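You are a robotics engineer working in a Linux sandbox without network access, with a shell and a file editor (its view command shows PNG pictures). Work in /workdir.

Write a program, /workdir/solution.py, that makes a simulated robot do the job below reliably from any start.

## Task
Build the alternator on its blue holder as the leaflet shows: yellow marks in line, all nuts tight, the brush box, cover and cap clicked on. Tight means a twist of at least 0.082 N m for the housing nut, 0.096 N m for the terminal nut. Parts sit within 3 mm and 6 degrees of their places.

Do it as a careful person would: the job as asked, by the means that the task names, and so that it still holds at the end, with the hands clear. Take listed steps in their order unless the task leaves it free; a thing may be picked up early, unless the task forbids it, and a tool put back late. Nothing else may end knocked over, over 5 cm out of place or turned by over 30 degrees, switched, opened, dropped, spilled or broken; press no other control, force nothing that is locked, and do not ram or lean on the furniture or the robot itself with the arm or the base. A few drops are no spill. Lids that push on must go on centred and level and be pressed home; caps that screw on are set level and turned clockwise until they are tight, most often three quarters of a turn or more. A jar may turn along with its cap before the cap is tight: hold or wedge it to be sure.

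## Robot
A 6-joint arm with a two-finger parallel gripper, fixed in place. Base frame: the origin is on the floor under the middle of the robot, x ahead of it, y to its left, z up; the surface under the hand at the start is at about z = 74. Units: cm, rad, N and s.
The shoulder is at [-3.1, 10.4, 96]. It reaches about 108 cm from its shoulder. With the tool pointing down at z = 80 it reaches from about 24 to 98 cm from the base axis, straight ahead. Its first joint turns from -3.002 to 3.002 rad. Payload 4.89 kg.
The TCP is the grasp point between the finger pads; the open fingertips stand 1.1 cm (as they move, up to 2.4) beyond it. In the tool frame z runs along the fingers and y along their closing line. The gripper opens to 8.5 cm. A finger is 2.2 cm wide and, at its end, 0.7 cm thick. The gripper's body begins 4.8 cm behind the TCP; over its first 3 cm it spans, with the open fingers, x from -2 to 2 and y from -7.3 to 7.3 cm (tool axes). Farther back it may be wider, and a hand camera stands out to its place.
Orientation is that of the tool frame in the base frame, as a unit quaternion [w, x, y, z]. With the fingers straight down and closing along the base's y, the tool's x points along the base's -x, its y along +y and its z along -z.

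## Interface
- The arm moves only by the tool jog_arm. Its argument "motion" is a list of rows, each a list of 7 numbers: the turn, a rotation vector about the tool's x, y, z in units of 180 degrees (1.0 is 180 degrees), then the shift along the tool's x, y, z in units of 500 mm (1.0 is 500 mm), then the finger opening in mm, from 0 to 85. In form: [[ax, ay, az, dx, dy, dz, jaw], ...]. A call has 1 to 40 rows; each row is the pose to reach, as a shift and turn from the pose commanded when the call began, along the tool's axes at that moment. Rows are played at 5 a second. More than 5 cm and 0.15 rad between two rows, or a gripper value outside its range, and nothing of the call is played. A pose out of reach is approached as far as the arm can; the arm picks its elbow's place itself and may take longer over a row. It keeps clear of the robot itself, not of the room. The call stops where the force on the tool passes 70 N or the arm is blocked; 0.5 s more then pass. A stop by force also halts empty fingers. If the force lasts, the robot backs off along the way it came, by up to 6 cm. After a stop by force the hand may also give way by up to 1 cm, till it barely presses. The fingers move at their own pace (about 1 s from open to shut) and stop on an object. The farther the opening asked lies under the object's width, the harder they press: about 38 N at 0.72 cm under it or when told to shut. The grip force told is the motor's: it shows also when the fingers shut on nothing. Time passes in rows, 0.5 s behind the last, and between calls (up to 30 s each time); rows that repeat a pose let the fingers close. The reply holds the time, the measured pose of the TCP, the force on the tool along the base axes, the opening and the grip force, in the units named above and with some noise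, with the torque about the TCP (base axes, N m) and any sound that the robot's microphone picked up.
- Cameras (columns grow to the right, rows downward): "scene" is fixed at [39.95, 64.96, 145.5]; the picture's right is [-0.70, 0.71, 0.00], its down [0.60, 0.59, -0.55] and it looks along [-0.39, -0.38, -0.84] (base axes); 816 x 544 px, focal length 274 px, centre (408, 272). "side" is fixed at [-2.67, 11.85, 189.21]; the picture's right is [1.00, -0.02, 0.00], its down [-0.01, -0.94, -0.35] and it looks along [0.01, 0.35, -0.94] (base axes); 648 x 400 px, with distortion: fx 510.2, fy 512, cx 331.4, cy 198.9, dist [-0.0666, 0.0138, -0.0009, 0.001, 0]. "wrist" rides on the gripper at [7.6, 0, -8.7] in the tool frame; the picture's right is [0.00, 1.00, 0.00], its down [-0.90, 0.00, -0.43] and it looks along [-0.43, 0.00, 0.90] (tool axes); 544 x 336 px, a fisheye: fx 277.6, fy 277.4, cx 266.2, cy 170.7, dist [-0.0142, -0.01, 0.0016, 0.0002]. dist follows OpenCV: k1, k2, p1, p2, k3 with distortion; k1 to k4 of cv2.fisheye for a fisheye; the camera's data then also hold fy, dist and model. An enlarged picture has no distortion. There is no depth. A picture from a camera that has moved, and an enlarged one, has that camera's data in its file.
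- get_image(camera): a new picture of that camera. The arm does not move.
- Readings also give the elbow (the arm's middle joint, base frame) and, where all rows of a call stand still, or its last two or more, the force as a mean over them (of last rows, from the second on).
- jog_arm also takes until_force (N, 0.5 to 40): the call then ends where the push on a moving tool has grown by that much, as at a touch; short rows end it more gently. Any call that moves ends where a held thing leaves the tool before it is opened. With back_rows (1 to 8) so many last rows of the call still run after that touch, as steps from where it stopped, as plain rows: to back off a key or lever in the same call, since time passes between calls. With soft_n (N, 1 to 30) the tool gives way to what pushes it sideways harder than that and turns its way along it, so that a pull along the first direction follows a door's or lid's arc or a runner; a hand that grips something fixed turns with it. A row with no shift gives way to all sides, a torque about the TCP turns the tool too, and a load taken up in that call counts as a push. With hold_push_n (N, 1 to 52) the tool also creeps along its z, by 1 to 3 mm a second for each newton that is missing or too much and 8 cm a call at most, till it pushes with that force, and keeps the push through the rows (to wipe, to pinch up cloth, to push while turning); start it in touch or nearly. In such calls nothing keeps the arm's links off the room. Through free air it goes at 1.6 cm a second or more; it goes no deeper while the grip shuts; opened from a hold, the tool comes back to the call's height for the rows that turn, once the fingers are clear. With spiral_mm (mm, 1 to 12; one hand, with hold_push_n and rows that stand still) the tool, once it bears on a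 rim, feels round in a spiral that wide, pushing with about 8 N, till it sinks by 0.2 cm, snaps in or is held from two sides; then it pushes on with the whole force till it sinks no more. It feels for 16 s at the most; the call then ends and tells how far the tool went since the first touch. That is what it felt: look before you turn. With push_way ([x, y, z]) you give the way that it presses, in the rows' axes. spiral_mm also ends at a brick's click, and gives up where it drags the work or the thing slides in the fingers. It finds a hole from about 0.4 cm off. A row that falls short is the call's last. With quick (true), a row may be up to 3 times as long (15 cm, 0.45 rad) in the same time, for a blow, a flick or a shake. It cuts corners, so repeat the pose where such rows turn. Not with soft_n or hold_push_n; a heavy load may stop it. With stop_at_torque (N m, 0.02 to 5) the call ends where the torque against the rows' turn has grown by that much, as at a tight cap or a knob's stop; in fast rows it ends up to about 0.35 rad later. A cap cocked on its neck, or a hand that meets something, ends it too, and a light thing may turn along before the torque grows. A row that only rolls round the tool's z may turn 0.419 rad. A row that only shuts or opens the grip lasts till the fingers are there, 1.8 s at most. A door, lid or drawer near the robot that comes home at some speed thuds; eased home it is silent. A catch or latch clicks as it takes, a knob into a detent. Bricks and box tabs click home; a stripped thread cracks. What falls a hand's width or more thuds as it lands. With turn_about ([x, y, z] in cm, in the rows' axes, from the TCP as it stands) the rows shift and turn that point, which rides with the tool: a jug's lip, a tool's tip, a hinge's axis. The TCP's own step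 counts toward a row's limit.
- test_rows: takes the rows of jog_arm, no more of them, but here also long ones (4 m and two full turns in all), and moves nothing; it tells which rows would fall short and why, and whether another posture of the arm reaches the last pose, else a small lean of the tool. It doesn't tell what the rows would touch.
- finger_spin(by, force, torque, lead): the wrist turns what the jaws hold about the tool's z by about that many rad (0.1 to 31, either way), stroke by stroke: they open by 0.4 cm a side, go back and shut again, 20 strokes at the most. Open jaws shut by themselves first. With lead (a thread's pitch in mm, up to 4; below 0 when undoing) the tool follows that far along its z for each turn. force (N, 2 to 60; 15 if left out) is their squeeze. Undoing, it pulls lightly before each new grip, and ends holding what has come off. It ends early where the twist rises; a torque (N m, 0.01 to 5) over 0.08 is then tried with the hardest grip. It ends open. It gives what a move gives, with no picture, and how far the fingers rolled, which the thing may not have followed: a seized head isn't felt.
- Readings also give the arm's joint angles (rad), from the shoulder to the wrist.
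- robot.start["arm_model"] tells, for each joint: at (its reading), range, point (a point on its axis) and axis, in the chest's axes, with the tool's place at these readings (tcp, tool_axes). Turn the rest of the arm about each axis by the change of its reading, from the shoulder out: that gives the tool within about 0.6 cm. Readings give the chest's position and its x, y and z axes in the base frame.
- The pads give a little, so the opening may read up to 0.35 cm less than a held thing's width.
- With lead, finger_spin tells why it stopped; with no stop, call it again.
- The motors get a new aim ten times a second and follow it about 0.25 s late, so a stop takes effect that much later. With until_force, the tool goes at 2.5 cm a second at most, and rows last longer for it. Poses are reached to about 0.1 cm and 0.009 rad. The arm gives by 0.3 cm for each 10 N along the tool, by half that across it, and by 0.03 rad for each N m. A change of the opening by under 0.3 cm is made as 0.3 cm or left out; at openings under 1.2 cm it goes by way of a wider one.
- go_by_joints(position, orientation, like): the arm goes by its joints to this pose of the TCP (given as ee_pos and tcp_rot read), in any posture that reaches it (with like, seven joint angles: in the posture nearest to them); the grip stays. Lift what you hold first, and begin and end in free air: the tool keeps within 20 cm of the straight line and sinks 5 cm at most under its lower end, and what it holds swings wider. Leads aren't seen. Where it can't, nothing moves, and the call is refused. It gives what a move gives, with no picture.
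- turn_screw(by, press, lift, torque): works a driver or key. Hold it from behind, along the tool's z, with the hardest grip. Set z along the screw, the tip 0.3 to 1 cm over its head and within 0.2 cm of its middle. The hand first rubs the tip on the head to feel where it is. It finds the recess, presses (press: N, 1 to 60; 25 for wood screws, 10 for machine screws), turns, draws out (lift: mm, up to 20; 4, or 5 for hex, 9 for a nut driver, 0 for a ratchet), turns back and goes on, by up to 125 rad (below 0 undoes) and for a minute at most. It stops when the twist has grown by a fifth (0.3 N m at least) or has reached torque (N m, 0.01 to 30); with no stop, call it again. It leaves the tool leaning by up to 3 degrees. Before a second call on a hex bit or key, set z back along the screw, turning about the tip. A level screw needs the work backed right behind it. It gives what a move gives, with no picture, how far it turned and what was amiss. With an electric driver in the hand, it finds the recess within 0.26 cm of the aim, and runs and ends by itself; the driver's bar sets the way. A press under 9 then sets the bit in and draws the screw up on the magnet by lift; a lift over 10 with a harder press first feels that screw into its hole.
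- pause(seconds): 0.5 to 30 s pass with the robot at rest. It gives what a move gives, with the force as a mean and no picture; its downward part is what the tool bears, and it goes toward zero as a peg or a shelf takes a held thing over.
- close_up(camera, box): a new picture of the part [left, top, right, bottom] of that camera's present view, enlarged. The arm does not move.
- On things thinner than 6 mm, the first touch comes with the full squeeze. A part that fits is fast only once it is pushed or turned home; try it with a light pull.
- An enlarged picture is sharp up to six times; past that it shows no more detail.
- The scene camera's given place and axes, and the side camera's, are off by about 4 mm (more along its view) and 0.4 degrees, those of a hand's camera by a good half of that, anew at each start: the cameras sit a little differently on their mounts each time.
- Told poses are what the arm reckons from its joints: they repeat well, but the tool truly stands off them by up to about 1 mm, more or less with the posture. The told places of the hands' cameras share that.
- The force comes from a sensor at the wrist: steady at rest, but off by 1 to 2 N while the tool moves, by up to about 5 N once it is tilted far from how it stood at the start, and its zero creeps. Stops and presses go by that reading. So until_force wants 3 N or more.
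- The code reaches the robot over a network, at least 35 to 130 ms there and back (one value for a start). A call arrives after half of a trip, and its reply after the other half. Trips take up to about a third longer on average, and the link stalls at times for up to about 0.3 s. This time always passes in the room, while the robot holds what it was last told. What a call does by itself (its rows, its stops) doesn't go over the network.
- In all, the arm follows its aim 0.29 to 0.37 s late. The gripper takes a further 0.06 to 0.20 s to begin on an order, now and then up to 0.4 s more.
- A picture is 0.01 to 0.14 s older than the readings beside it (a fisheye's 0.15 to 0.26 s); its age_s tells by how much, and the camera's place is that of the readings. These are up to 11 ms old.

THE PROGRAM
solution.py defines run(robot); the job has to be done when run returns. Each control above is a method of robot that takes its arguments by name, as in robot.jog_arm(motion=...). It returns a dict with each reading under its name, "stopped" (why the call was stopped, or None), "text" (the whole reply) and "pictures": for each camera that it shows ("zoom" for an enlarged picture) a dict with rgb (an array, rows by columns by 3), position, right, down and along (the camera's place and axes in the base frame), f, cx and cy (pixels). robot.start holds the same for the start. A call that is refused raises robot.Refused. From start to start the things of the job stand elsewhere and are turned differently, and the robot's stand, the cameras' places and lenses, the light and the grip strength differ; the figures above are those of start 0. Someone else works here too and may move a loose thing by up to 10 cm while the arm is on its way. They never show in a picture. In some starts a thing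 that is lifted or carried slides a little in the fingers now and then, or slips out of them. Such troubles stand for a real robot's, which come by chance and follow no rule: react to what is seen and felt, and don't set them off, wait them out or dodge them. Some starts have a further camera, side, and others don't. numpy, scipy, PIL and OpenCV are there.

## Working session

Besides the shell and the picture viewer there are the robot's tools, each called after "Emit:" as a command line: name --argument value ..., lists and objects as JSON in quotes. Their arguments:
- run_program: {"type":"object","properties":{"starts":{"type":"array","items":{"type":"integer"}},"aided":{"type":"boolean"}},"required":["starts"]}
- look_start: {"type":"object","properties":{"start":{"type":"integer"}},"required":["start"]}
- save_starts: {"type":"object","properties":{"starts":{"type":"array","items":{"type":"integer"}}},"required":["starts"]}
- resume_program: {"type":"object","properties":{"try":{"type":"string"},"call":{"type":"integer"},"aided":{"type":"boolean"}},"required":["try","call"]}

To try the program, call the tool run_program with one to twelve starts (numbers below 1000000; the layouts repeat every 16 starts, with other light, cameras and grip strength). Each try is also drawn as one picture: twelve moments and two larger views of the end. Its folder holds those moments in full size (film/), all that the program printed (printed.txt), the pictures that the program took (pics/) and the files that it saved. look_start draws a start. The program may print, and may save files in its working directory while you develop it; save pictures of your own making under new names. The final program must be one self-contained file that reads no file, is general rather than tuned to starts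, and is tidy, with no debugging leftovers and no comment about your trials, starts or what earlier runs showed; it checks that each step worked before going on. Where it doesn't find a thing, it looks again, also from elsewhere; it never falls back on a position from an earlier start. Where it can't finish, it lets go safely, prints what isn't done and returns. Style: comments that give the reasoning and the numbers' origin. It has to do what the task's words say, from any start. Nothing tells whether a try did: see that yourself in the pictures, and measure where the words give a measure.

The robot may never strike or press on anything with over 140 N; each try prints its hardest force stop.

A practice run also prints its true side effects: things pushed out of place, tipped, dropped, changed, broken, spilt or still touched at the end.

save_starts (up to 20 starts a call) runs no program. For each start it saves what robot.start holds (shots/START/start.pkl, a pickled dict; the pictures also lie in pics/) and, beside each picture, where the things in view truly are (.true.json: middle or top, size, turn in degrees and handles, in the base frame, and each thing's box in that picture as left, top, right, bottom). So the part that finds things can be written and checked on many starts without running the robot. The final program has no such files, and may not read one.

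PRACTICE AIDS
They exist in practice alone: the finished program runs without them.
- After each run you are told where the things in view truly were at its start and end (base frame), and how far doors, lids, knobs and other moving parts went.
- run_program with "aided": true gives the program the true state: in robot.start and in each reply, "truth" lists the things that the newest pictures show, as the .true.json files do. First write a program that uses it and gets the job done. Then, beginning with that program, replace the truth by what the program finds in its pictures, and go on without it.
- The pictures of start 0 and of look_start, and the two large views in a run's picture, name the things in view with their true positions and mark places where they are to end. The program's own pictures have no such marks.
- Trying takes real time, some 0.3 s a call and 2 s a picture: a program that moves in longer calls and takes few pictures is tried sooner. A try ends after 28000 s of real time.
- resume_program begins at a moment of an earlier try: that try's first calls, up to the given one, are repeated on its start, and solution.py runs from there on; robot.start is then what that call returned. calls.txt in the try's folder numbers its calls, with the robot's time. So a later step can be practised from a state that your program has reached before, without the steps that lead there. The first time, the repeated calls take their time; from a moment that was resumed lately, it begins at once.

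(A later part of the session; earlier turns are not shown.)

```bash
cd /workdir && cat src/g_hand.py
```

```text
# ------------------------------------------------------------------------------------------
# Handling: taking a part, carrying it and setting it down
# ------------------------------------------------------------------------------------------

class Gone(Trouble):
    """The part is not where it was."""


class Choice:
    """One way to take a part, and the hand's path from there if it has to be stood up."""

    def __init__(self, pose, grip, in_part, lean):
        self.pose = self.frame = pose       # the part's own pose, and the one for which the hand is set
        self.grip, self.lean = grip, lean
        self.hand, self.over = pose @ in_part, pose @ in_part.raised(1.5)
        self.wide = round(grip.width + grip.spare, 1)
        self.tipping = []


class Handler(Scout):
    def __init__(self, robot):
        super().__init__(robot)
        self.grip = self.in_camera = self.bias = self.held_support = None

    def look_at(self, part, pose, margin):
        return self.eye.look(pose.out(part.shape.middle), part.shape.size + margin)

    def finished(self):
        """The room that the alternator will take up."""
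        return np.vstack([SHAPES[name].columns(self.holder.pose.raised(SEATS[name][0]))
                          for name in ("drive end housing", "slip ring housing", "cover")])

    def room(self, hand, points, columns):
        """How near hand and arm come to anything at a pose; below zero if the arm cannot take it."""
        arm = self.arm
        # With its wrist nearer than 33 cm, the arm comes close to the robot's body.
        cramped = max(0.0, 33 - arm.polar(hand.out([0, 0, -24.2]))[0])
        points = hand.out(points)
        if not arm.reaches(hand) or cramped > 4 or points[:, 2].min() < self.bench + 0.05:
            return -1.0
        links = arm.links(hand)
        return min(gap(points, columns), gap(links, columns), links[:, 2].min() - self.bench - 1.0,
                   1.3 - 0.2 * cramped)

    def tipping(self, part, choice, columns):
        """The path on which the hand stands a toppled part up, and the room along it."""
        shape, then = part.shape, part.tipped()
        in_part = (choice.pose @ shape.rest).inverse() @ choice.hand
        points = hand_points(choice.wide, 1.5)
        clear = np.where(points[:, 2] < -2, 1.0, 0.15)      # of the bench, for knuckles and fingertips
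        options = [(-1.0, [])]
        # The heavy rotor should pivot on its foot; where there is no room for that, the foot is dragged.
        for drag in (0.0, 0.5, 1.0):
            path = []
            for tilt in np.linspace(shape.tilt, then.tilt, 2 + int((shape.tilt - then.tilt) / 0.09))[1:]:
                hand = choice.pose @ shape.leaning(tilt) @ in_part
                rise = max(0.25, (self.bench + clear - hand.out(points)[:, 2]).max())
                path.append(hand.shifted(drag * (choice.hand.p - hand.p) * [1, 1, 0] + rise * UP))
            stands = then.columns(path[-1] @ (then.rest @ in_part).inverse())
            # A small part falls by the last rise when it is let go; after more than 1.3 cm it might tumble.
            if rise < 1.3 and gap(np.c_[stands[:, :2], np.full(len(stands), self.bench)], columns) > 0.7:
                options.append((min(self.room(hand, points, columns) for hand in path[::-3]) - 0.2 * drag, path))
        return max(options, key=lambda option: option[0])

    def choices(self, part, seats=None, columns=None):
        """The ways to take a part, best first.  With seats: only those, from above, that can build it in."""
        arm, shape, perched, found = self.arm, part.shape, self.perched(part), []
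        if seats and shape.tilt:
            return []
        columns = self.columns(but=part) if columns is None else columns
        loose = np.vstack([self.others] + [other.columns() for other in self.standing(part) if not other.built])
        grips, leans = part.grips(), (0.0, 0.2, -0.2, 0.4, -0.4, 0.6, -0.6, 0.8, -0.8, 0.95)
        for grip in grips[:1] if seats else grips:
            for yaw, lean in itertools.product(grip.yaws, leans[:1] if seats else leans):
                in_part, points = grip.hand(yaw, lean), hand_points(round(grip.width + grip.spare, 1))
                if perched:     # then other things may also be in the way of the fingers' closing
                    points = np.vstack([points, hand_points(grip.width)])
                body = in_part.out(points[points[:, 2] < -2])       # knuckles and camera must clear the bench
                if part.in_the_way(grip, in_part.out(points)) or body[:, 2].min() < 1.5:
                    continue
                if seats and not any(arm.reaches(seat @ in_part) and gap((seat @ in_part).out(points), loose) > 0.5
                                     for seat in seats):
                    continue
                stand_ins = part.stand_ins() if perched and not seats and not lean else []
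                for pose, flaw in [(pose, None) for pose in part.alike()] + stand_ins:
                    choice = Choice(pose, grip, in_part, lean)
                    if flaw is not None:
                        choice.pose = part.pose
                    room = self.room(choice.hand, points, columns) if arm.reaches(choice.hand.raised(8)) else -1.0
                    bumps = part.bumps(choice.hand)
                    if room > (0.45 if seats else 0.1) and bumps < 2:
                        merit = room - 1.2 * abs(lean) - (flaw or 0.0)
                        # A hand that leans towards a toppled part's top leans the other way once that stands.
                        after = abs(shape.tilt - part.tipped().tilt - lean * math.cos(yaw))
                        tips = shape.tilt and grip is grips[0] and after < 1.3 and not perched
                        further, path = self.tipping(part, choice, columns) if tips else (0, [])
                        if further > 0.1:
                            merit, choice.tipping = 3.0 + min(room, further) - 1.2 * max(abs(lean), after), path
                        merit -= bumps + 0.1 * abs(arm.roll(choice.hand) - arm.roll(arm.tool))
                        found.append((merit, choice))
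        return [choice for _, choice in sorted(found, key=lambda entry: -entry[0])]

    def choose(self, part, seats):
        """The best way that the arm can get to, with the path to where the hand begins to feel its way in."""
        for choice in self.choices(part, seats)[:4 if seats else 12]:
            stage = self.drawn_back(choice.over, choice.wide)
            self.arm.jaw = choice.wide
            path = self.plan(stage, then=[choice.hand] + choice.tipping)
            if path:
                return choice, path
        return None, None

    def inspect(self, part, hand=None):
        """Measures a loose part closely, if possible with the hand turned as it will be to take it."""
        arm, shape, foot = self.arm, part.shape, part.pose.p * [1, 1, 0] + self.bench * UP
        arm.jaw = WIDE_OPEN
        # Seen from nearly straight above, an error in height does not shift the part.
        distance = 3.5 + 1.2 * shape.size + shape.height - shape.middle[2]
        hands = [hand, arm.rolled(hand.p, math.copysign(2.7, arm.roll(hand)), hand.R[:, 2])] if hand else []
        r, bearing = arm.polar(foot)
        outwards = turn(-0.7 * ramp(r, 75, 100) * heading(bearing + PI / 2)) @ -UP
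        middle = part.pose.out(shape.middle)
        goals = [self.drawn_back(Pose(middle, hand.R) @ Pose((-aside, 0, -distance)))
                 for hand in hands + [arm.rolled(middle, roll, outwards) for roll in (1.3, -1.3)]
                 for aside in (6.5 - 0.5 * shape.size, 1.0, -2.0)]
        if not self.go_to_any(sorted(goals, key=lambda goal: norm(goal.p - middle) > distance + 14)):
            raise GiveUp(f"the arm cannot get to the {part.name}")
        arm.rest()
        views = [self.look_at(part, part.pose, 1.5)]
        score, pose = find(shape, views, foot, 1.5)
        note("look", part, pose, views[0], score)  #D
        # Upright, a small part's outline fits by 0.9 or more; the rotor's, with its claws, by about 0.65.
        if part.name in TOPPLED and (part.lost or shape.tilt or score < (0.56 if part.name == "rotor" else 0.75)):
            # A second view, from a little aside, tells how it lies.
            if self.go_to_any([self.drawn_back(arm.aim @ Pose((0, aside, 0))) for aside in (4.5, -4.5)]):
                arm.rest()
                views.append(self.look_at(part, part.pose, 1.5))
            score, pose, shape = max(((*find(shape, views, foot, 1.5), shape) for shape in postures(part.name)),
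                                     key=lambda entry: entry[0])
            note(f"look2_{shape.tilt:.1f}", type("P", (), dict(name=part.name, shape=shape)), pose, views[-1], score)  #D
        if score < (0.42 if part.name == "rotor" else 0.5):
            part.missed.append(part.pose.p)
            raise Gone(f"the {part.name} is not where it was")
        part.shape, part.pose = shape, pose

    def take(self, part, seats=None):
        """Takes a part up, and turns it upright if it has toppled.  Returns the way it did, if there was one."""
        arm = self.arm
        choice, path = self.choose(part, seats)
        perched = self.perched(part)    # then it has just been measured from two sides
        # One that was lost, and seems out of the fingers' reach, may only have been misjudged from afar.
        for _ in range(2 * bool((choice or part.lost) and not perched)):
            self.inspect(part, choice and choice.hand)
            choice, path = self.choose(part, seats)
            if not choice or not seats or abs(arm.roll(choice.hand) - arm.roll(arm.tool)) < 0.6:
                break
        if not choice:
            return None
        grip, hand, stage = choice.grip, choice.hand, path[-1]
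        arm.follow(path)
        if not (arm.feel(choice.over, 6.0, 0.5) if choice.lean else True) or not arm.feel(hand, 6.0, 0.45):
            part.bumped.append(hand)
            arm.move(stage, 1.0)
            raise Trouble(f"the fingers touched something at the {part.name}")
        arm.fingers(grip.width - HARD_GRIP)
        say("gripped", part.name, arm.opening, arm.force, arm.tool.p - hand.p, "lean", choice.lean)  #D
        # The pads give a little; on nothing, the fingers would shut by all that was asked.
        if not -0.4 < arm.opening - grip.width < 0.25 + abs(choice.lean):
            part.bumped.append(hand)
            arm.fingers(max(choice.wide, arm.opening + 0.6))
            arm.move(stage, 1.5)
            raise Trouble(f"the fingers did not get the {part.name}")
        view = self.look_at(part, choice.pose, 0.6)
        slack = (0.04, 0.2, part.shape.on_bench[2] / 2, 0.005, 0.005, 0.05)     # the fingers have centred it
        pose = fit(part.shape, choice.pose, [view], slack, axes=arm.tool.R)
        note("grip", part, pose, view, support(part.shape, pose, view), arm.tool.inverse() @ choice.pose, arm.tool.inverse() @ pose)  #D
        hangs = part.name == "rotor" and part.shape.tilt and grip.width < 2 and not choice.tipping
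        if choice.tipping or hangs:
            part.shape, pose = part.tipped(), pose @ part.shape.rest @ part.tipped().rest.inverse()
        # Left free, the fit settles a hair beside the true pose.  It will do the same in later pictures.
        seen = fit_held(part.shape, pose, view)
        self.held, self.grip, self.bias = part, grip, seen.inverse() @ pose
        self.note_hold(seen, view)
        if hangs:
            self.let_hang()
        elif perched:
            # It may be cocked on a stud or in a bore, so it is levelled as it begins to rise.
            level = Pose.level(choice.frame.p + (0.8 + part.shape.size * pose.tilt / 2) * UP, choice.frame.yaw)
            arm.follow(arm.line(arm.aim, level @ choice.frame.inverse() @ hand, 0.3, 0.04))
            underside = (arm.aim @ self.in_hand).out(part.shape.underside())
            arm.move(arm.aim.raised(lift_needed(underside, self.columns())), 1.0)
        else:
            arm.follow(choice.tipping or arm.line(arm.aim, choice.over, 0.6) + arm.line(choice.over, stage, 1.5))
        if not self.holding():
            raise Trouble(f"the {part.name} did not come along")
        return choice

    def let_hang(self):
        """Lifted by its end, the heavy rotor swings down between the pads.  Measures how it then hangs."""
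        arm, shape = self.arm, self.held.shape
        pivot = Pose(self.in_hand.out(TOPPLED_GRIPS["rotor"][0][1]))
        arm.move(arm.aim.raised(shape.height), 0.6)
        arm.rest()
        view = self.eye.look(arm.tool.p - 4 * UP, 10.0)
        swings = [arm.tool @ pivot @ Pose(R=turn([0, a, 0])) @ pivot.inverse() @ self.in_hand
                  for a in np.arange(-2.2, 2.2, 0.06)]
        _, pose = best_of(shape, [fit_held(shape, pose, view) for pose in swings], [view])
        note("hang", self.held, pose, view, support(shape, pose, view))  #D
        self.bias = Pose()
        self.note_hold(pose, view)

    def holding(self):
        return self.held and self.arm.opening > self.grip.width - 0.5

    def note_hold(self, seen, view):
        self.in_hand, self.in_camera = self.arm.tool.inverse() @ seen @ self.bias, view.camera.inverse() @ seen
        self.held_support = support(self.held.shape, seen, view)

    def check_hand(self):
        """Looks whether the held part has slid, and measures it anew.  Tells whether it had."""
        view = self.look_at(self.held, self.arm.tool @ self.in_hand, 1.0)
        old = view.camera @ self.in_camera
        score, pose = find_held(self.held.shape, old, view, self.held_support)
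        note("hand", self.held, pose, view, score, view.tool.inverse() @ old, view.tool.inverse() @ pose)  #D
        if score < 0.6 * self.held_support:
            raise Trouble(f"the {self.held.name} no longer sits as it did in the fingers")
        self.note_hold(pose, view)
        return pose is not old

    def hand_for(self, seat):
        return seat @ self.in_hand.inverse()

    def depth(self, seat):
        """How far the held part still stands over a seat."""
        return (self.arm.tool @ self.in_hand).p[2] - seat.p[2]

    def let_go(self, spare=None):
        self.held.pose, self.held = self.arm.tool @ self.in_hand, None
        self.arm.fingers(self.grip.width + (spare or self.grip.spare))

    def withdraw(self):
        """Straight up, clear of everything."""
        self.arm.move(self.drawn_back(self.arm.aim.raised(1.5), self.arm.jaw), 1.5)

    def free_places(self, part):
        """Level poses on the bench within easy reach, with room all round, the nearest first."""
        arm = self.arm
        columns = np.vstack([self.columns(but=part), self.finished()])
        # The place from which it was taken has not served.
        spots = self.spots[[42 < arm.polar(spot)[0] < 80 and norm(spot - part.pose.p) > 5 for spot in self.spots]]
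        room = (cdist(spots[:, :2], columns[:, :2]) - columns[:, 2]).min(1) - min(part.shape.size, 6.0)
        here = arm.tool @ self.in_hand
        for k in np.argsort(0.05 * np.linalg.norm(spots - here.p, axis=1) - np.minimum(room, 6.0))[:6]:
            swing = arm.polar(spots[k])[1] - arm.polar(here.p)[1]
            for extra in (0.0, 0.8, -0.8, 1.6, -1.6):
                yield Pose.level([*spots[k, :2], self.bench], here.yaw + swing + extra)

    def stand(self, place):
        """Lowers the held part on to the bench beneath it and lets go.  Tells whether it got there."""
        arm, part = self.arm, self.held
        arm.rest()
        with contextlib.suppress(Trouble):
            self.check_hand()
        hand = self.hand_for(place)
        if arm.feel(hand.raised(1.6), 6.0, 0.5):
            arm.feel(hand.raised(-0.5), 4.0, 0.2)
        say("set down", part.name, place.p, self.depth(place))  #D
        if self.depth(place) > 1.4:
            arm.move(arm.aim.raised(3.0), 1.0)
            return False
        self.let_go()
        part.pose = Pose.level([*part.pose.p[:2], self.bench], part.pose.yaw)
        self.withdraw()
        return True

    def set_down(self, seats=None):
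        """Sets the held part down in a free place where it can be stood up, or taken for those seats."""
        part = self.held
        for place in self.free_places(part):
            hand, part.pose = self.hand_for(place), place
            if self.room(hand.raised(1.0), hand_points(round(self.arm.opening + 1.5, 1)), self.columns()) < 0.5:
                continue
            if part.shape.tilt and not any(choice.tipping for choice in self.choices(part)):
                continue
            if seats and not part.shape.tilt and not self.choices(part, seats):
                continue
            if self.go_to_any([hand.raised(3.0)]) and self.stand(place):
                return
        raise GiveUp(f"there is no place to set the {part.name} down")

    def shift(self, part, seats):
        """Stands a toppled part up, or brings a part from an awkward place to a free one."""
        choice = self.take(part)
        if not choice:
            part.missed.append(part.pose.p)
            raise Gone(f"the fingers cannot get at what seems to be the {part.name}")
        here = self.arm.tool @ self.in_hand
        if not (choice.tipping and self.stand(Pose.level([*here.p[:2], self.bench], here.yaw))):
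            self.set_down(seats)
```

```bash
cd /workdir && cat src/h_job.py
```

```text
# ------------------------------------------------------------------------------------------
# The job
# ------------------------------------------------------------------------------------------

SEATED = 0.22           # of the 3 mm that a part may be off
CLICKS = ("brush box", "cover", "cap")
PITCH = 0.125
FLAT = PI / 3           # from one flat of a nut to the next
STUD_TIP = Shape(0.06, 0).ring(0.2, 0.0).wall(0.283, -1.2, -0.2).solid(0.283, -1.5, -0.1)
STUD_TOP, TERMINAL_TOP = 13.4, 18.47
NUT_PLAY = 0.8          # the fingers open this much wider than a nut, to pass its corners
TIGHT = {"housing nut": 0.082, "terminal nut": 0.096}       # N m, as the task asks
TWIST_MARGIN = 0.07     # a reading errs by 0.012 N m, and the thread's own friction is 0.01
SNUG = 0.09             # while the hand rolls, the reading's noise reaches 0.05


class Builder(Handler):
    def __init__(self, robot):
        super().__init__(robot)
        self.stack = None       # the frame in which the seats lie

    def part(self, name):
        """The loose part of that name that is nearest to the hand."""
        loose = [part for part in self.parts if part.name == name and not part.built]
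        return min(loose, key=lambda part: norm(part.pose.p - self.arm.tool.p) if part.pose else math.inf)

    def seats(self, name, at=None):
        height, place, yaws, _ = SEATS[name]
        at = place if at is None else at
        if yaws is None:
            # A nut is set on with the hand as far back as it may roll, for a long first stroke.
            p = self.stack.out([*at, height])
            return [Pose.level(p, hand_yaw(self.arm.rolled(p, self.sweep(at)[0])) - PI / 2)]
        return [self.stack @ Pose.level((*at, height), yaw) for yaw in yaws]

    def sweep(self, at):
        """How far the hand may roll either way at a nut."""
        way = TERMINAL - at
        if not 0.1 < norm(way) < 4.0:
            return -2.65, 2.65
        # Beside the terminal stud, only the hand's narrow side clears it, and by 30 degrees at most.
        p, yaw = self.stack.out([*at, 15.0]), self.stack.yaw + math.atan2(way[1], way[0])
        middle = min((self.arm.roll(hand_pose(p, yaw + flip)) for flip in (0, PI)), key=abs)
        return middle - FLAT / 2, middle + FLAT / 2

    def hemmed_in(self, part, seats):
        """Whether a part stands where the alternator will, or so near that it could not be taken then."""
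        finished, own = self.finished(), part.columns()
        near = (cdist(own[:, :2], finished[:, :2]) - own[:, 2:3] - finished[:, 2]).min()
        # The hand that puts in the first parts needs 5 cm beside the housing, below the rotor's top.
        return near < (5.0 if SHAPES[part.name].height > 8 else 1.0) or near < 20 and not self.choices(
            part, seats, np.vstack([self.columns(but=part), finished]))

    def make_room(self):
        """Moves the parts aside that are hemmed in.  One that has toppled is first stood up."""
        for name in list(SEATS)[1:]:
            seats = self.seats(name, STUDS[0] if name == "housing nut" else None)
            for part in 2 * [part for part in self.standing() if part.name == name]:
                if self.hemmed_in(part, seats):
                    say("make room", name)  #D
                    self.persist(part, functools.partial(self.shift, part, seats))

    def persist(self, part, step):
        """Does a step, and after a trouble sorts things out and does it again."""
        last = None
        for _ in range(9):
            try:
                if last:
                    self.recover(part, last)
                if not part.pose:
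                    self.search_for(part)
                return step()
            except Trouble as trouble:
                print(f"Trying again: {trouble}.")
                last = trouble
        raise GiveUp(f"the {part.name} would not go in")

    def recover(self, part, trouble):
        arm = self.arm
        arm.rest(1.0)
        if self.holding():
            self.put_back()
        elif self.held:
            self.let_go()
            self.withdraw()
            self.search_for(part)
        else:
            arm.fingers(max(arm.jaw, arm.opening + NUT_PLAY * part.built))
            self.withdraw()
            if isinstance(trouble, Gone) or part.pose and self.perched(part) and not part.built:
                self.search_for(part)

    def put_back(self):
        """Draws the held part off the stack, if it is there, and stands it on the bench."""
        arm = self.arm
        if norm((arm.tool.p - self.holder.pose.p)[:2]) < 7:
            height, _, _, above = SEATS[self.held.name]
            arm.move(arm.aim.raised(max(0.0, above - self.depth(self.holder.pose.raised(height)))), 1.0)
        self.set_down()

    def fetch(self, part, seats):
        """Takes a part so that it can be built in.  If need be, it is first moved or stood up."""
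        for _ in range(6):
            if self.take(part, seats):
                return
            self.shift(part, seats)
        raise GiveUp(f"the fingers cannot get at the {part.name}")

    def bring(self, part, seats):
        """Fetches a part and holds it over the handiest of its like seats."""
        arm, above = self.arm, SEATS[part.name][3]
        arm.snapped = False
        self.fetch(part, seats)
        loose = np.vstack([self.others] + [other.columns() for other in self.standing() if not other.built])

        def merit(seat):
            hand = self.hand_for(seat)
            return (arm.reaches(hand), min(gap(hand.out(hand_points(round(arm.opening + 1.5, 1))), loose), 1.5)
                    - 0.1 * abs(arm.roll(hand) - arm.roll(arm.tool)))

        seat = max(seats, key=merit)
        self.go(self.hand_for(seat).raised(above + 1.0))
        arm.rest()
        self.check_hand()
        arm.move(self.hand_for(seat).raised(above), 0.5)
        return seat

    def sight(self, seat, at, height):
        """Shifts a seat by as much as the stud under the held part stands off its place."""
        tip = Pose(self.stack.out([*at, height]))
        view = self.eye.look(tip.p - 0.5 * UP, 1.5)
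        seen = fit(STUD_TIP, tip, [view], (0.15, 0.15, 0.01, 0, 0, 0))
        note("stud", type("P", (), dict(name="stud", shape=STUD_TIP)), seen, view, support(STUD_TIP, seen, view), tip, seen)  #D
        if support(STUD_TIP, seen, view) > 0.5 and norm(seen.p - tip.p) < 0.3:
            seat = seat.shifted((seen.p - tip.p) * [1, 1, 0])
        self.arm.move(self.hand_for(seat).raised(height - self.stack.into(seat.p)[2] + 0.5), 0.5)
        return seat

    def lower(self, seat, short=0.0):
        """Lowers the held part until it rests, at most `short` over the seat."""
        arm = self.arm
        arm.feel(self.hand_for(seat).raised(-0.4), 6.0, 0.3)
        st(self, "lowered", seat)  #D
        # It may have slid on the way down, and a click cannot be undone.
        with contextlib.suppress(Trouble):
            for _ in range(3):
                if self.depth(seat) < short + SEATED and self.held.name not in CLICKS or not self.check_hand():
                    break
                arm.move(self.hand_for(seat).raised(self.depth(seat) + 0.4), 0.3)
                arm.feel(self.hand_for(seat).raised(-0.4), 6.0, 0.3)
                st(self, "lowered again", seat)  #D
        if self.depth(seat) > short + SEATED:
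            arm.press(10.0, spiral_mm=3)
            st(self, "spiral", seat)  #D
            arm.feel(arm.aim.raised(-self.depth(seat) - 0.4), 6.0, 0.3)
            st(self, "lowered", seat)  #D
        if self.depth(seat) > short + SEATED:
            raise Trouble(f"the {self.held.name} stopped {self.depth(seat):.1f} cm short of its seat")

    def push(self, part, seat, force):
        """Presses on the part's middle with the shut fingers.  Tells how far it then stood over its seat."""
        arm = self.arm
        top = max(z for x, y, _, z in part.shape.bulk if x == y == 0)
        hand = Pose(seat.p + (top + tip_reach(0)) * UP, hand_pose(seat.p, hand_yaw(arm.tool)).R)
        arm.move(hand.raised(2.0), 1.0)
        arm.fingers(0.0)
        arm.feel(hand.raised(-0.4), 4.0, 0.2)
        arm.press(force, 8)
        st(self, "pushed"); say("   over seat", arm.tool.p[2] - hand.p[2], arm.heard)  #D
        over = arm.tool.p[2] - hand.p[2]
        arm.move(hand.raised(2.0), 1.0)
        return over

    def measure(self, part, seat):
        """Looks at a part on the stack from two places.  Tells how well its outline then fits."""
        arm, views = self.arm, []
        self.withdraw()
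        arm.jaw = WIDE_OPEN
        hand = hand_pose(seat.p + (part.shape.height + 4.5 + 1.2 * part.shape.size) * UP, hand_yaw(arm.tool))
        for back in (3, -5):
            self.go(self.drawn_back(hand.shifted(back * hand.R[:, 0])))
            arm.rest()
            views.append(self.look_at(part, seat, 1.2))
        # A fit that begins at the seat could latch on to the wrong edges of a part that stands high.
        slack = (0.1, 0.1, 0.3, 0.02, 0.02, 0.03)
        poses = [fit(part.shape, seat.raised(high), views, slack) for high in (0.0, 0.3, 0.6, 0.9)]
        scores = [mean_support(part.shape, pose, views) for pose in poses]
        best = int(np.argmax(np.array(scores) + [0.05, 0, 0, 0]))
        pose = part.pose = poses[best]
        for k, view in enumerate(views): note(f"ver{k}", part, pose, view, support(part.shape, pose, view), quiet=True)  #D
        say("CONFIRM", part.name, self.holder.pose.into(pose.p), "off", pose.p - seat.p, f"tilt {pose.tilt:.3f} yaw {wrap(pose.yaw - seat.yaw):.3f} sup", np.array(scores))  #D
        return scores[best]

    def confirm(self, part, seat):
        """Checks that a part sits within the 3 mm and 6 degrees allowed."""
        score, pose = self.measure(part, seat), part.pose
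        off = pose.p - seat.p
        if score < 0.25 or norm(off[:2]) > 0.3 or abs(off[2]) > 0.33 or norm(rotvec(pose.R @ seat.R.T)) > 0.1:
            raise Trouble(f"the {part.name} does not sit right")
        part.built = True

    def set_in(self, part, short=0.0):
        """Brings a part to rest at most `short` over its seat.  One that has fallen in by itself stays there."""
        seats, grip = self.seats(part.name), GRIPS[part.name][0]
        homes = [seat for seat in seats if norm((part.pose.p - seat.p)[:2]) < 0.25
                 and -0.3 < part.pose.p[2] - seat.p[2] < short + SEATED and part.pose.tilt + part.shape.tilt < 0.08
                 and (not part.shape.period or abs(wrap(part.pose.yaw - seat.yaw)) < 0.1)]
        for seat in homes:
            if self.go_to_any([self.drawn_back(seat @ grip.hand(yaw)) for yaw in grip.yaws]):
                return seat
        seat = self.bring(part, seats)
        if part.name in ("rectifier", "bush", "cap"):
            seat = self.sight(seat, TERMINAL, TERMINAL_TOP)
        self.lower(seat, short)
        return seat

    def lay(self, part):
        """A part that goes in by its weight."""
        # The outer finger meets the housing's rim just before the stator is home.
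        seat = self.set_in(part, 0.25 * (part.name == "stator"))
        if self.held:
            self.let_go()
        self.confirm(part, seat)
        if part.name == "slip ring housing":
            # It has a millimetre of play on the studs, and carries all that follows.
            self.stack = Pose.level([*part.pose.p[:2], self.bench], part.pose.yaw)

    def sink(self, part):
        """The large bearing: the fingers meet its seat's rim 0.75 cm before it is home."""
        seat = self.set_in(part, 0.75)
        if self.held:
            self.let_go(0.6)
        if self.push(part, seat, 15.0) > SEATED:
            part.pose = seat.raised(1.0)
            raise Trouble(f"the {part.name} is cocked in its seat")
        self.confirm(part, seat)

    def click(self, part):
        """A part that snaps on."""
        arm = self.arm
        seat = self.set_in(part, 0.5)
        if self.held:
            arm.press(20.0, 8)
            st(self, "pressed", seat)  #D
            arm.move(arm.aim.raised(0.03 * arm.force[2]))
            self.let_go(0.8)
        for force in (35.0, 50.0):      # the cover takes about 28 N
            if not arm.snapped:
                self.push(part, seat, force)
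        if not arm.snapped:
            raise Trouble(f"the {part.name} did not click")
        self.confirm(part, seat)

    def nut_hand(self, nut):
        """The hand on two of a nut's flats, rolled back as far as it may be."""
        grip = GRIPS[nut.name][0]
        hand = Pose.level(nut.pose.p, nut.pose.yaw) @ grip.hand(grip.yaws[0])
        low = self.sweep(nut.stud)[0] - 0.1
        return self.arm.rolled(hand.p, low + (self.arm.roll(hand) - low) % FLAT)

    def get_onto(self, nut):
        """Lowers the open fingers round a nut on its stud."""
        hand = self.nut_hand(nut)
        self.arm.jaw = GRIPS[nut.name][0].width + NUT_PLAY
        self.go(self.drawn_back(hand, self.arm.jaw))
        if not self.arm.feel(hand, 6.0, 0.45):
            raise Trouble(f"the fingers touched something at the {nut.name}")

    def regrip(self, nut):
        arm, width = self.arm, GRIPS[nut.name][0].width
        if not arm.regrip(self.nut_hand(nut), width + NUT_PLAY, width - HARD_GRIP) or arm.opening < width - 0.4:
            raise Trouble(f"the fingers lost the {nut.name}")

    def turn_nut(self, nut, angle, **how):
        """One stroke, of that angle at most.  Tells whether it went all the way."""
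        arm = self.arm
        start = arm.roll(arm.tool)
        through = arm.stroke(min(angle, self.sweep(nut.stud)[1] - arm.roll(arm.aim)), **how)
        z = nut.pose.p[2] - PITCH * (arm.roll(arm.tool) - start) / (2 * PI)
        nut.pose = Pose.level([*nut.pose.p[:2], max(z, self.bench + SEATS[nut.name][0])], hand_yaw(arm.tool) - PI / 2)
        say(f"  stroke {arm.roll(arm.tool) - start:.2f} z {z - self.bench:.3f} w {arm.opening} F", arm.force, "T", arm.torque[2], arm.stopped[:40], arm.heard)  #D
        return through

    def start_nut(self, nut, stud):
        """Sets a nut on a stud and gives it a first turn, with a light push so that the thread takes."""
        top = TERMINAL_TOP if nut.name == "terminal nut" else STUD_TOP
        seat = self.sight(self.bring(nut, self.seats(nut.name, stud)), stud, top)
        # It slips over the stud's point and rests on the thread, 0.65 cm below the tip.
        self.lower(seat, top - 0.6 - SEATS[nut.name][0])
        nut.pose, nut.stud, nut.built, self.held = seat.raised(self.depth(seat)), stud, True, None
        self.turn_nut(nut, 2 * PI, hold_push_n=4.0)

    def run_down(self, nut):
        """Turns a nut until it bears on its seat."""
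        arm, floor = self.arm, self.bench + SEATS[nut.name][0]
        if norm(arm.tool.p - self.nut_hand(nut).p) > 0.6:
            self.get_onto(nut)
        low, high = self.sweep(nut.stud)
        turns, bears = (nut.pose.p[2] - floor) / PITCH + 2, False
        for _ in range(math.ceil(turns * 2 * PI / (high - low))):
            self.regrip(nut)
            bears = not self.turn_nut(nut, 2 * PI, stop_at_torque=SNUG) and nut.pose.p[2] < floor + 0.2
            if bears:
                break
        if not self.leave_nut(nut) or not bears:
            raise Trouble(f"the {nut.name} is not down yet")

    def leave_nut(self, nut):
        """Lets go of a nut and measures it.  Tells whether it is down on its seat."""
        axis, floor = nut.pose.p[:2], self.bench + SEATS[nut.name][0]
        self.arm.fingers(GRIPS[nut.name][0].width + NUT_PLAY)
        self.measure(nut, nut.pose)
        # The stud, as the nut was set on it, tells the axis better than these pictures do.
        nut.pose = Pose.level([*axis, max(floor, nut.pose.p[2] - 0.04)], nut.pose.yaw)
        return nut.pose.p[2] < floor + SEATED

    def tighten(self, nut):
        """Turns a nut on in small steps, until it stands the twist that makes it tight.  Tells how far it went."""
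        arm, width, wanted = self.arm, GRIPS[nut.name][0].width, TIGHT[nut.name] + TWIST_MARGIN
        self.get_onto(nut)
        zero = 0.0
        for _ in range(3):
            arm.rest()
            zero += arm.torque[2] / 3
        arm.fingers(width - HARD_GRIP)
        twists, turned = [0.0], 0.0
        while turned < 2 * PI:
            if arm.roll(arm.aim) > self.sweep(nut.stud)[1] - 0.05:
                self.regrip(nut)
            # On a nut that stands fast the twist grows by up to 0.8 N m a radian, so no step overshoots.
            step = max(0.05, 1.2 * (wanted - twists[-1]))
            self.turn_nut(nut, step)
            twists.append(arm.torque[2] - zero)
            turned += step
            # Where the flats have prised the fingers this far apart, they are about to slip over the corners.
            if min(twists[-2:]) > wanted or arm.opening > 1.1 * width and twists[-1] > wanted - TWIST_MARGIN / 2:
                say("tight", nut.name, zero, np.array(twists), turned)  #D
                nut.tight = True
                break
        if not self.leave_nut(nut) or not nut.tight:
            nut.tight = False
            raise Trouble(f"the {nut.name} is not tight yet")
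        return turned

    def fasten(self, name, studs):
        """All the nuts of a kind are run down before any is made tight."""
        nuts = []
        for stud in studs:
            nut = self.part(name)
            self.persist(nut, functools.partial(self.start_nut, nut, stud))
            self.persist(nut, functools.partial(self.run_down, nut))
            nuts.append(nut)
            checkpoint(self, name)  #D
        # A nut that still goes a good way draws the housing down, and may slacken those before it.
        for _ in range(3):
            turned = [self.persist(nut, functools.partial(self.tighten, nut)) for nut in nuts]
            if max(turned[1:], default=0.0) < 0.8:
                break

    def build(self):
        try:
            self.survey()
        except Trouble as trouble:
            print(f"Looking again: {trouble}.")
            self.withdraw()
            self.survey()
        self.stack, self.holder.built = self.holder.pose, True
        checkpoint(self, "survey")  #D
        self.make_room()
        self.assemble(SEATS)

    def assemble(self, names):
        for name in names:
            if name == "housing nut":
                self.fasten(name, [STUDS[k] for k in (0, 2, 1, 3)])     # crosswise
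            elif name == "terminal nut":
                self.fasten(name, [TERMINAL])
            else:
                step = self.click if name in CLICKS else self.sink if name == "large bearing" else self.lay
                part = self.part(name)
                self.persist(part, functools.partial(step, part))
            print(f"Done: {name}.")
            checkpoint(self, name)  #D

    def undone(self):
        return [part.name + (" (not tight)" if part.built else "") for part in self.parts
                if not part.built or part.name in TIGHT and not part.tight]

    def leave(self):
        """Sets down what the hand still holds, and takes the hand clear."""
        with contextlib.suppress(Trouble, GiveUp, self.robot.Refused):
            if self.held:
                self.put_back()
        with contextlib.suppress(Trouble, self.robot.Refused):
            if not self.held:
                self.arm.fingers(max(self.arm.jaw, self.arm.opening + 0.6))
            self.withdraw()
            self.arm.move(self.arm.aim.raised(5.0))


def run(robot):
    robot = Spy(robot)  #D
    builder = Builder(robot)
    try:
        builder.build()
        print("The alternator is built.")
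    except (Trouble, GiveUp, robot.Refused) as reason:
        print(f"Stopped, as {reason}.  Not done: {', '.join(builder.undone())}.")
    builder.leave()
```

```bash
cd /workdir && cat src/f_scout.py
```

```text
# ------------------------------------------------------------------------------------------
# Scouting: the holder, the camera's true place, the parts and all else on the bench
# ------------------------------------------------------------------------------------------

SURVEY_HEIGHT = 34.0    # clear of the leaflet, which is 26 cm tall
LEAFLET_SAFE = 28.0


class Scout:
    """Arm and eye, with what they know of the bench."""

    def __init__(self, robot):
        self.robot = robot
        self.arm = Arm(robot)
        self.eye = Eye(robot, self.arm)
        self.bench = 74.0       # as the task tells, until the fingers have felt it
        self.holder = Part("holder")
        self.parts = [Part(name) for name in LOOKS for _ in range(4 if name == "housing nut" else 1)]
        # Columns for all that is no part of this job.  Until it is charted, it may be anywhere.
        self.others = np.array([[0.0, 0.0, 200.0, self.bench + LEAFLET_SAFE]])
        self.spots = self.wood = None
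        self.held = self.in_hand = None     # the part in the fingers, and its pose in the tool frame

    def standing(self, but=None):
        return [part for part in [self.holder] + self.parts if part.pose and part not in (but, self.held)]

    def columns(self, but=None):
        return np.vstack([self.others] + [part.columns() for part in self.standing(but)])

    def obstacles(self):
        """The columns, and the bench itself as one more, which may be passed a little nearer."""
        return np.vstack([self.columns(), [0.0, 0.0, 200.0, self.bench - 0.5]])

    def plan(self, goal, then=()):
        load = self.in_hand.out(self.held.shape.underside()) if self.held else np.zeros((0, 3))
        # What slides in the fingers sags, the more the farther it sticks out.
        load = np.vstack([load, load + np.outer(0.5 * np.linalg.norm(load[:, :2], axis=1), UP)])
        # Someone may have moved a loose part by 10 cm: long ways keep that far from the tall ones if they can.
        doubts = [[*part.pose.p[:2], 16.0, part.pose.p[2] + part.shape.height] for part in self.standing()
                  if part.shape.height > 8 and not part.built and norm((goal.p - self.arm.aim.p)[:2]) > 20]
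        return (doubts and self.arm.plan(goal, np.vstack([self.obstacles(), doubts]), load, then)
                or self.arm.plan(goal, self.obstacles(), load, then))

    def go(self, goal):
        self.arm.follow(self.plan(goal))

    def go_to_any(self, goals):
        """To the first of the goals that the arm has a way to.  Tells whether there was one."""
        for goal in goals:
            path = self.arm.reaches(goal) and self.plan(goal)
            if path:
                self.arm.follow(path)
                return True
        return False

    def drawn_back(self, hand, opening=WIDE_OPEN):
        """The hand, drawn back along its fingers while there is room and then raised, until it is 2 cm clear."""
        points, columns = hand_points(round(opening, 1), 1.5), self.obstacles()
        for _ in range(30):
            back = hand @ Pose((0, 0, -1.0))
            if (lift_needed(hand.out(points), columns) < 0.05 or self.arm.spare_reach(back) < 0.5
                    or gap(back.out(points), columns) < min(1.5, gap(hand.out(points), columns)) - 0.1):
                break
            hand = back
        return hand.raised(lift_needed(hand.out(points), columns))

    def find_holder(self):
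        arm, pictures = self.arm, self.robot.start["pictures"]
        for swing in (0.7, -1.4, 0.7):
            for spot in itertools.islice(blue_spots(pictures, arm.shoulder, self.bench), 3):
                hand = arm.rolled(spot + SURVEY_HEIGHT * UP, 1.3)
                if self.go_to_any([hand.shifted(4 * hand.R[:, 0])]):
                    view = self.eye.look(spot, 19)
                    score, pose = find(self.holder.shape, [view], spot, 8.0)
                    note("holder", self.holder, pose, view, score)  #D
                    if score > 0.6:
                        self.holder.pose = pose
                        return
            # The arm itself may have hidden it from the fixed cameras.
            self.go_to_any([self.lookout(55, arm.polar(arm.tool.p)[1] + swing, 0.0)])
            pictures = {name: self.robot.get_image(camera=name)["pictures"][name] for name in pictures}
        raise Trouble("the blue holder was not found")

    def lookout(self, radius, bearing, roll):
        foot = (self.arm.shoulder + radius * heading(bearing)) * [1, 1, 0]
        return self.arm.rolled(foot + (self.bench + SURVEY_HEIGHT) * UP, roll)

    def look_over(self, spots, roll):
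        """Views of all those spots of the bench, from as few places as will do."""
        arm = self.arm
        middle = arm.polar(spots.mean(0))[1]
        hands = [self.lookout(r, middle + a, roll) for r in (49, 58, 67, 76) for a in np.arange(-1.0, 1.01, 0.1)]
        sees = np.array([self.eye.takes_in(hand, spots) for hand in hands])
        chosen, todo = [], sees.any(0)
        while todo.sum() > 0.015 * len(spots):
            # Spots that few places show come first, or they would each need one of their own.
            best = np.argmax((sees[:, todo] / sees[:, todo].sum(0)).sum(1))
            chosen.append(hands[best])
            todo &= ~sees[best]
        chosen.sort(key=lambda hand: arm.polar(hand.p)[1])
        if chosen and norm(chosen[0].p - arm.tool.p) > norm(chosen[-1].p - arm.tool.p):
            chosen.reverse()
        arm.jaw, views = WIDE_OPEN, []
        for hand in chosen:
            r, bearing = arm.polar(hand.p)
            if self.go_to_any([hand, self.lookout(r + 8, bearing, roll)]):
                views += self.eye.look_around()
        for k, view in enumerate(views): dump(f"s{CALLS[0]:04d}_{k:02d}", view)  #D
        if not views:
            raise Trouble("the bench could not be looked over")
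        return views

    def taken(self, but=None):
        """Circles in which no missing part need be looked for."""
        # The rotor's body stands high enough for a small part to lie beneath it.
        return np.vstack([[[*self.holder.pose.out([x, 0, 0])[:2], 5.4] for x in (-4, 0, 4)]]
                         + [[[*part.pose.p[:2], 1.5]] if part.name == "rotor" else part.footprint(0.35)
                            for part in self.standing(but)])

    def read_bench(self, views):
        chart = Chart(views, self.holder.pose, self.spots, self.wood)
        for part in self.parts:
            part.pose = None
        for part in self.parts:
            _, part.pose = chart.pick(part.name, [part.shape], self.taken())
        known = np.vstack([self.taken()] + [part.footprint(1.2) for part in self.standing()])
        others = chart.obstacles(known)
        # Beyond the bench's front edge no wood shows either, but nothing stands there.
        self.others = others[np.linalg.norm(others[:, :2] - self.arm.shoulder[:2], axis=1) > 24]
        say("missing", [part.name for part in self.parts if not part.pose])  #D

    def survey(self):
        self.find_holder()
        # The kit is laid out within an arm's length of its holder.
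        spots = self.holder.pose.out([(x, y, 0) for x in range(-45, 46, 3) for y in range(-28, 31, 3)])
        self.spots = spots[[24 < self.arm.polar(spot)[0] < 104 for spot in spots]]
        views = self.look_over(self.spots, 1.3)
        self.wood = wood_tint(views, self.spots)
        self.read_bench(views)
        self.calibrate()
        for view in views:
            view.correct(self.eye.fix)
        self.read_bench(views)
        for part in self.parts:
            if not part.pose:       # if it stays hidden, it is looked for again when its turn comes
                self.search_on_bench(part, self.spots)

    def perched(self, part):
        """Whether it lies on something else than the bare bench.  The holder's plate is 0.57 cm thick."""
        return part.pose.p[2] > self.bench + 0.45 or part.pose.tilt > 0.06

    def look_from_sides(self, point, radius, height):
        """Two pictures of a place, from opposite sides."""
        arm, views = self.arm, []
        arm.jaw = WIDE_OPEN
        for roll in sorted((-1.4, 1.4), key=lambda roll: abs(roll - arm.roll(arm.tool))):
            hand = arm.rolled([*point[:2], height], roll)
            if self.go_to_any([self.drawn_back(hand.shifted(-back * hand.R[:, 0])) for back in (3, 6, 0)]):
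                arm.rest()
                views.append(self.eye.look(point, radius))
        return views

    def search_on_things(self, part, last):
        """Looks for a part on whatever stands under the pose from which it fell.  Tells whether it lies there."""
        size, columns = SHAPES[part.name].size, self.columns(but=part)
        under = columns[np.linalg.norm(columns[:, :2] - last.p[:2], axis=1) < columns[:, 2] + size + 2]
        top = min(under[:, 3].max(initial=0.0), max(last.p[2] + 0.3, self.bench + 1.5))
        if top < self.bench + 0.3:
            return False
        part.pose = Pose.level([*last.p[:2], top], last.yaw)
        views = self.look_from_sides(np.r_[last.p[:2], (top + self.bench) / 2 + 1], 7 + size, top + 7 + 1.5 * size)
        for k, view in enumerate(views): dump(f"p{CALLS[0]:04d}_{k}", view, part=part.name, last=(last.p, last.R), heights=(self.bench, top))  #D
        others = [other.pose.p for other in self.standing(part) if other.name == part.name] + part.refuted()
        found = []
        for radius, shape in itertools.product((2.5, 7.0), postures(part.name, SLANTED)):
            if all(score < 0.65 for score, *_ in found):
                fits = find_anyhow(shape, views, last, radius, (self.bench, top))
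                found += [(score, pose, shape) for score, pose in fits
                          if pose.p[2] > self.bench - 0.35 and all(norm(pose.p - p) > 1.0 for p in others)]
        score, pose, shape = max(found, key=lambda entry: entry[0], default=(0.0, None, None))
        for k, view in enumerate(views): pose and note(f"perch{k}", type("P", (), dict(name=part.name, shape=shape)), pose, view, score, quiet=k)  #D
        if score < 0.35:
            return False
        views = self.look_from_sides(pose.out(shape.middle), size + 1.2, pose.p[2] + shape.height + 3 + 1.2 * size)
        if not views:
            return False
        shape = shape if pose.tilt > 0.7 or shape.tilt else SHAPES[part.name]
        score, pose = best_of(shape, [fit(shape, pose.raised(high), views, (0.2, 0.2, 0.3, 0.1, 0.1, 0.1))
                                      for high in (0.0, 0.25, -0.25)], views)
        # Most things come to rest level, and an outline says little about a tilt round its own axis.
        middle, levels = pose.out(shape.middle), []
        for posture, high in itertools.product(postures(part.name), (0.0, 0.25, -0.25)):
            foot = middle + (high - posture.middle[2]) * UP
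            foot[2] = foot[2] if foot[2] > self.bench + 0.35 else self.bench
            levels.append((*find(posture, views, foot, 0.3 + norm(posture.middle[:2])), posture))
        say("levels", round(score, 2), round(pose.tilt, 2), shape.tilt, [(round(s, 2), round(p.p[2] - self.bench, 2), round(q.tilt, 2)) for s, p, q in levels])  #D
        score, pose, shape = max([(score - 0.05, pose, shape)] + levels, key=lambda entry: entry[0])
        for k, view in enumerate(views): note(f"perchclose{k}", type("P", (), dict(name=part.name, shape=shape)), pose, view, score, quiet=k)  #D
        # The rings of the parts beneath lend a small outline up to 0.5 of false support, a large one far less.
        if score < (0.4 if size > 4 else 0.53):
            return False
        part.shape, part.pose = shape if shape.tilt else SHAPES[part.name], pose
        return True

    def search_on_bench(self, part, spots):
        """Looks for a part on those spots of the bench, from two sides.  Tells whether it lies there."""
        taken, views = np.vstack([self.taken(but=part)] + [[*p[:2], 1.5] for p in part.refuted()]), []
        for roll in (-1.3, 1.3):
            views += self.look_over(spots, roll)
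            shape, pose = Chart(views, self.holder.pose, spots, self.wood).pick(part.name, postures(part.name), taken)
            say("search", part.name, shape.tilt, pose and (pose.p, pose.yaw))  #D
            if pose:
                charted, part.shape, part.pose = not part.pose, shape, pose
                if charted:     # as an unknown thing, which it is no longer
                    own = part.footprint(1.2)
                    self.others = self.others[(cdist(self.others[:, :2], own[:, :2]) > own[:, 2]).all(1)]
                return True
        return False

    def search_for(self, part):
        """Looks for a part that is not where it was: under that place, round it, then everywhere."""
        # One that a search has shown before, but a close look has not found level, may lean on something.
        leaning, part.lost = part.lost, True
        if part.pose:
            last, steps = part.pose, np.arange(-12.0, 12.1, 3.0)
            foot = last.p * [1, 1, 0] + self.bench * UP
            if (leaning or self.perched(part)) and self.search_on_things(part, last):
                return
            part.pose = Pose.level(foot, last.yaw)
            if self.search_on_bench(part, foot + [(x, y, 0) for x in steps for y in steps if math.hypot(x, y) < 13.5]):
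                return
        if not (self.search_on_bench(part, self.spots) or self.search_on_things(part, self.holder.pose.raised(18))):
            raise GiveUp(f"the {part.name} was not found")

    def calibrate(self):
        """Finds the holder's exact pose, and how the camera really sits on the hand."""
        arm, holder = self.arm, self.holder
        views = []
        # Opposite rolls tell the camera's offset, two heights its aim, two distances its roll.
        for roll, height, back in ((2.35, 12, 0), (0.8, 24, -4), (-0.8, 12, 4), (-2.35, 24, 2)):
            hand = arm.rolled(holder.pose.p + height * UP, roll)
            self.go(self.drawn_back(hand.shifted(hand.R[:, 0] * (back - 4))))
            arm.rest()
            views.append(self.eye.look(holder.pose.p + 3 * UP, 9.0))
        # Pictures do not tell the camera's height over the fingertips; a touch on the ring does.
        arm.jaw = 0.0
        around = np.vstack([self.columns(but=holder), holder.columns()[holder.columns()[:, 3] > self.bench + 3.7]])
        spots = [holder.pose @ hand_pose(3.48 * heading(a) + (3.52 + tip_reach(0)) * UP, yaw)
                 for a in every(PI / 4) for yaw in every(PI / 4)]
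        spot = max(filter(arm.reaches, spots), key=lambda spot: gap(spot.out(hand_points(0.0)), around)
                   - 0.1 * abs(arm.roll(spot) - arm.roll(arm.tool)))
        self.go(spot.raised(2.0))
        if arm.feel(spot.raised(-1.0), 4.0, 0.15):
            raise GiveUp("the holder's ring was not felt")
        self.bench = holder.pose.p[2] + arm.tool.p[2] - spot.p[2]
        arm.move(spot.raised(4.0))
        # Only its two unlike pins tell the holder's ends apart, so both ways round are tried.
        fits = []
        for flip in (0.0, PI):
            pose, fix = Pose.level([*holder.pose.p[:2], self.bench], holder.pose.yaw + flip), Pose()
            for view in views:
                view.correct(fix)
            for windows in ((0.8, 0.5, 0.3, 0.2, 0.12), (0.1, 0.07, 0.05, 0.04)):
                pose, fix = fit(holder.shape, pose, views, (1, 1, 0.01, 0.003, 0.003, 0.1), windows, fix=fix)
            fits.append((mean_support(holder.shape, pose, views), pose, fix))
        score, holder.pose, self.eye.fix = max(fits, key=lambda entry: entry[0])
        say("calibrated", [round(entry[0], 3) for entry in fits], holder.pose.p, holder.pose.yaw, self.eye.fix.p, rotvec(self.eye.fix.R))  #D
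        if score < 0.5:
            raise GiveUp("the holder could not be measured")
```

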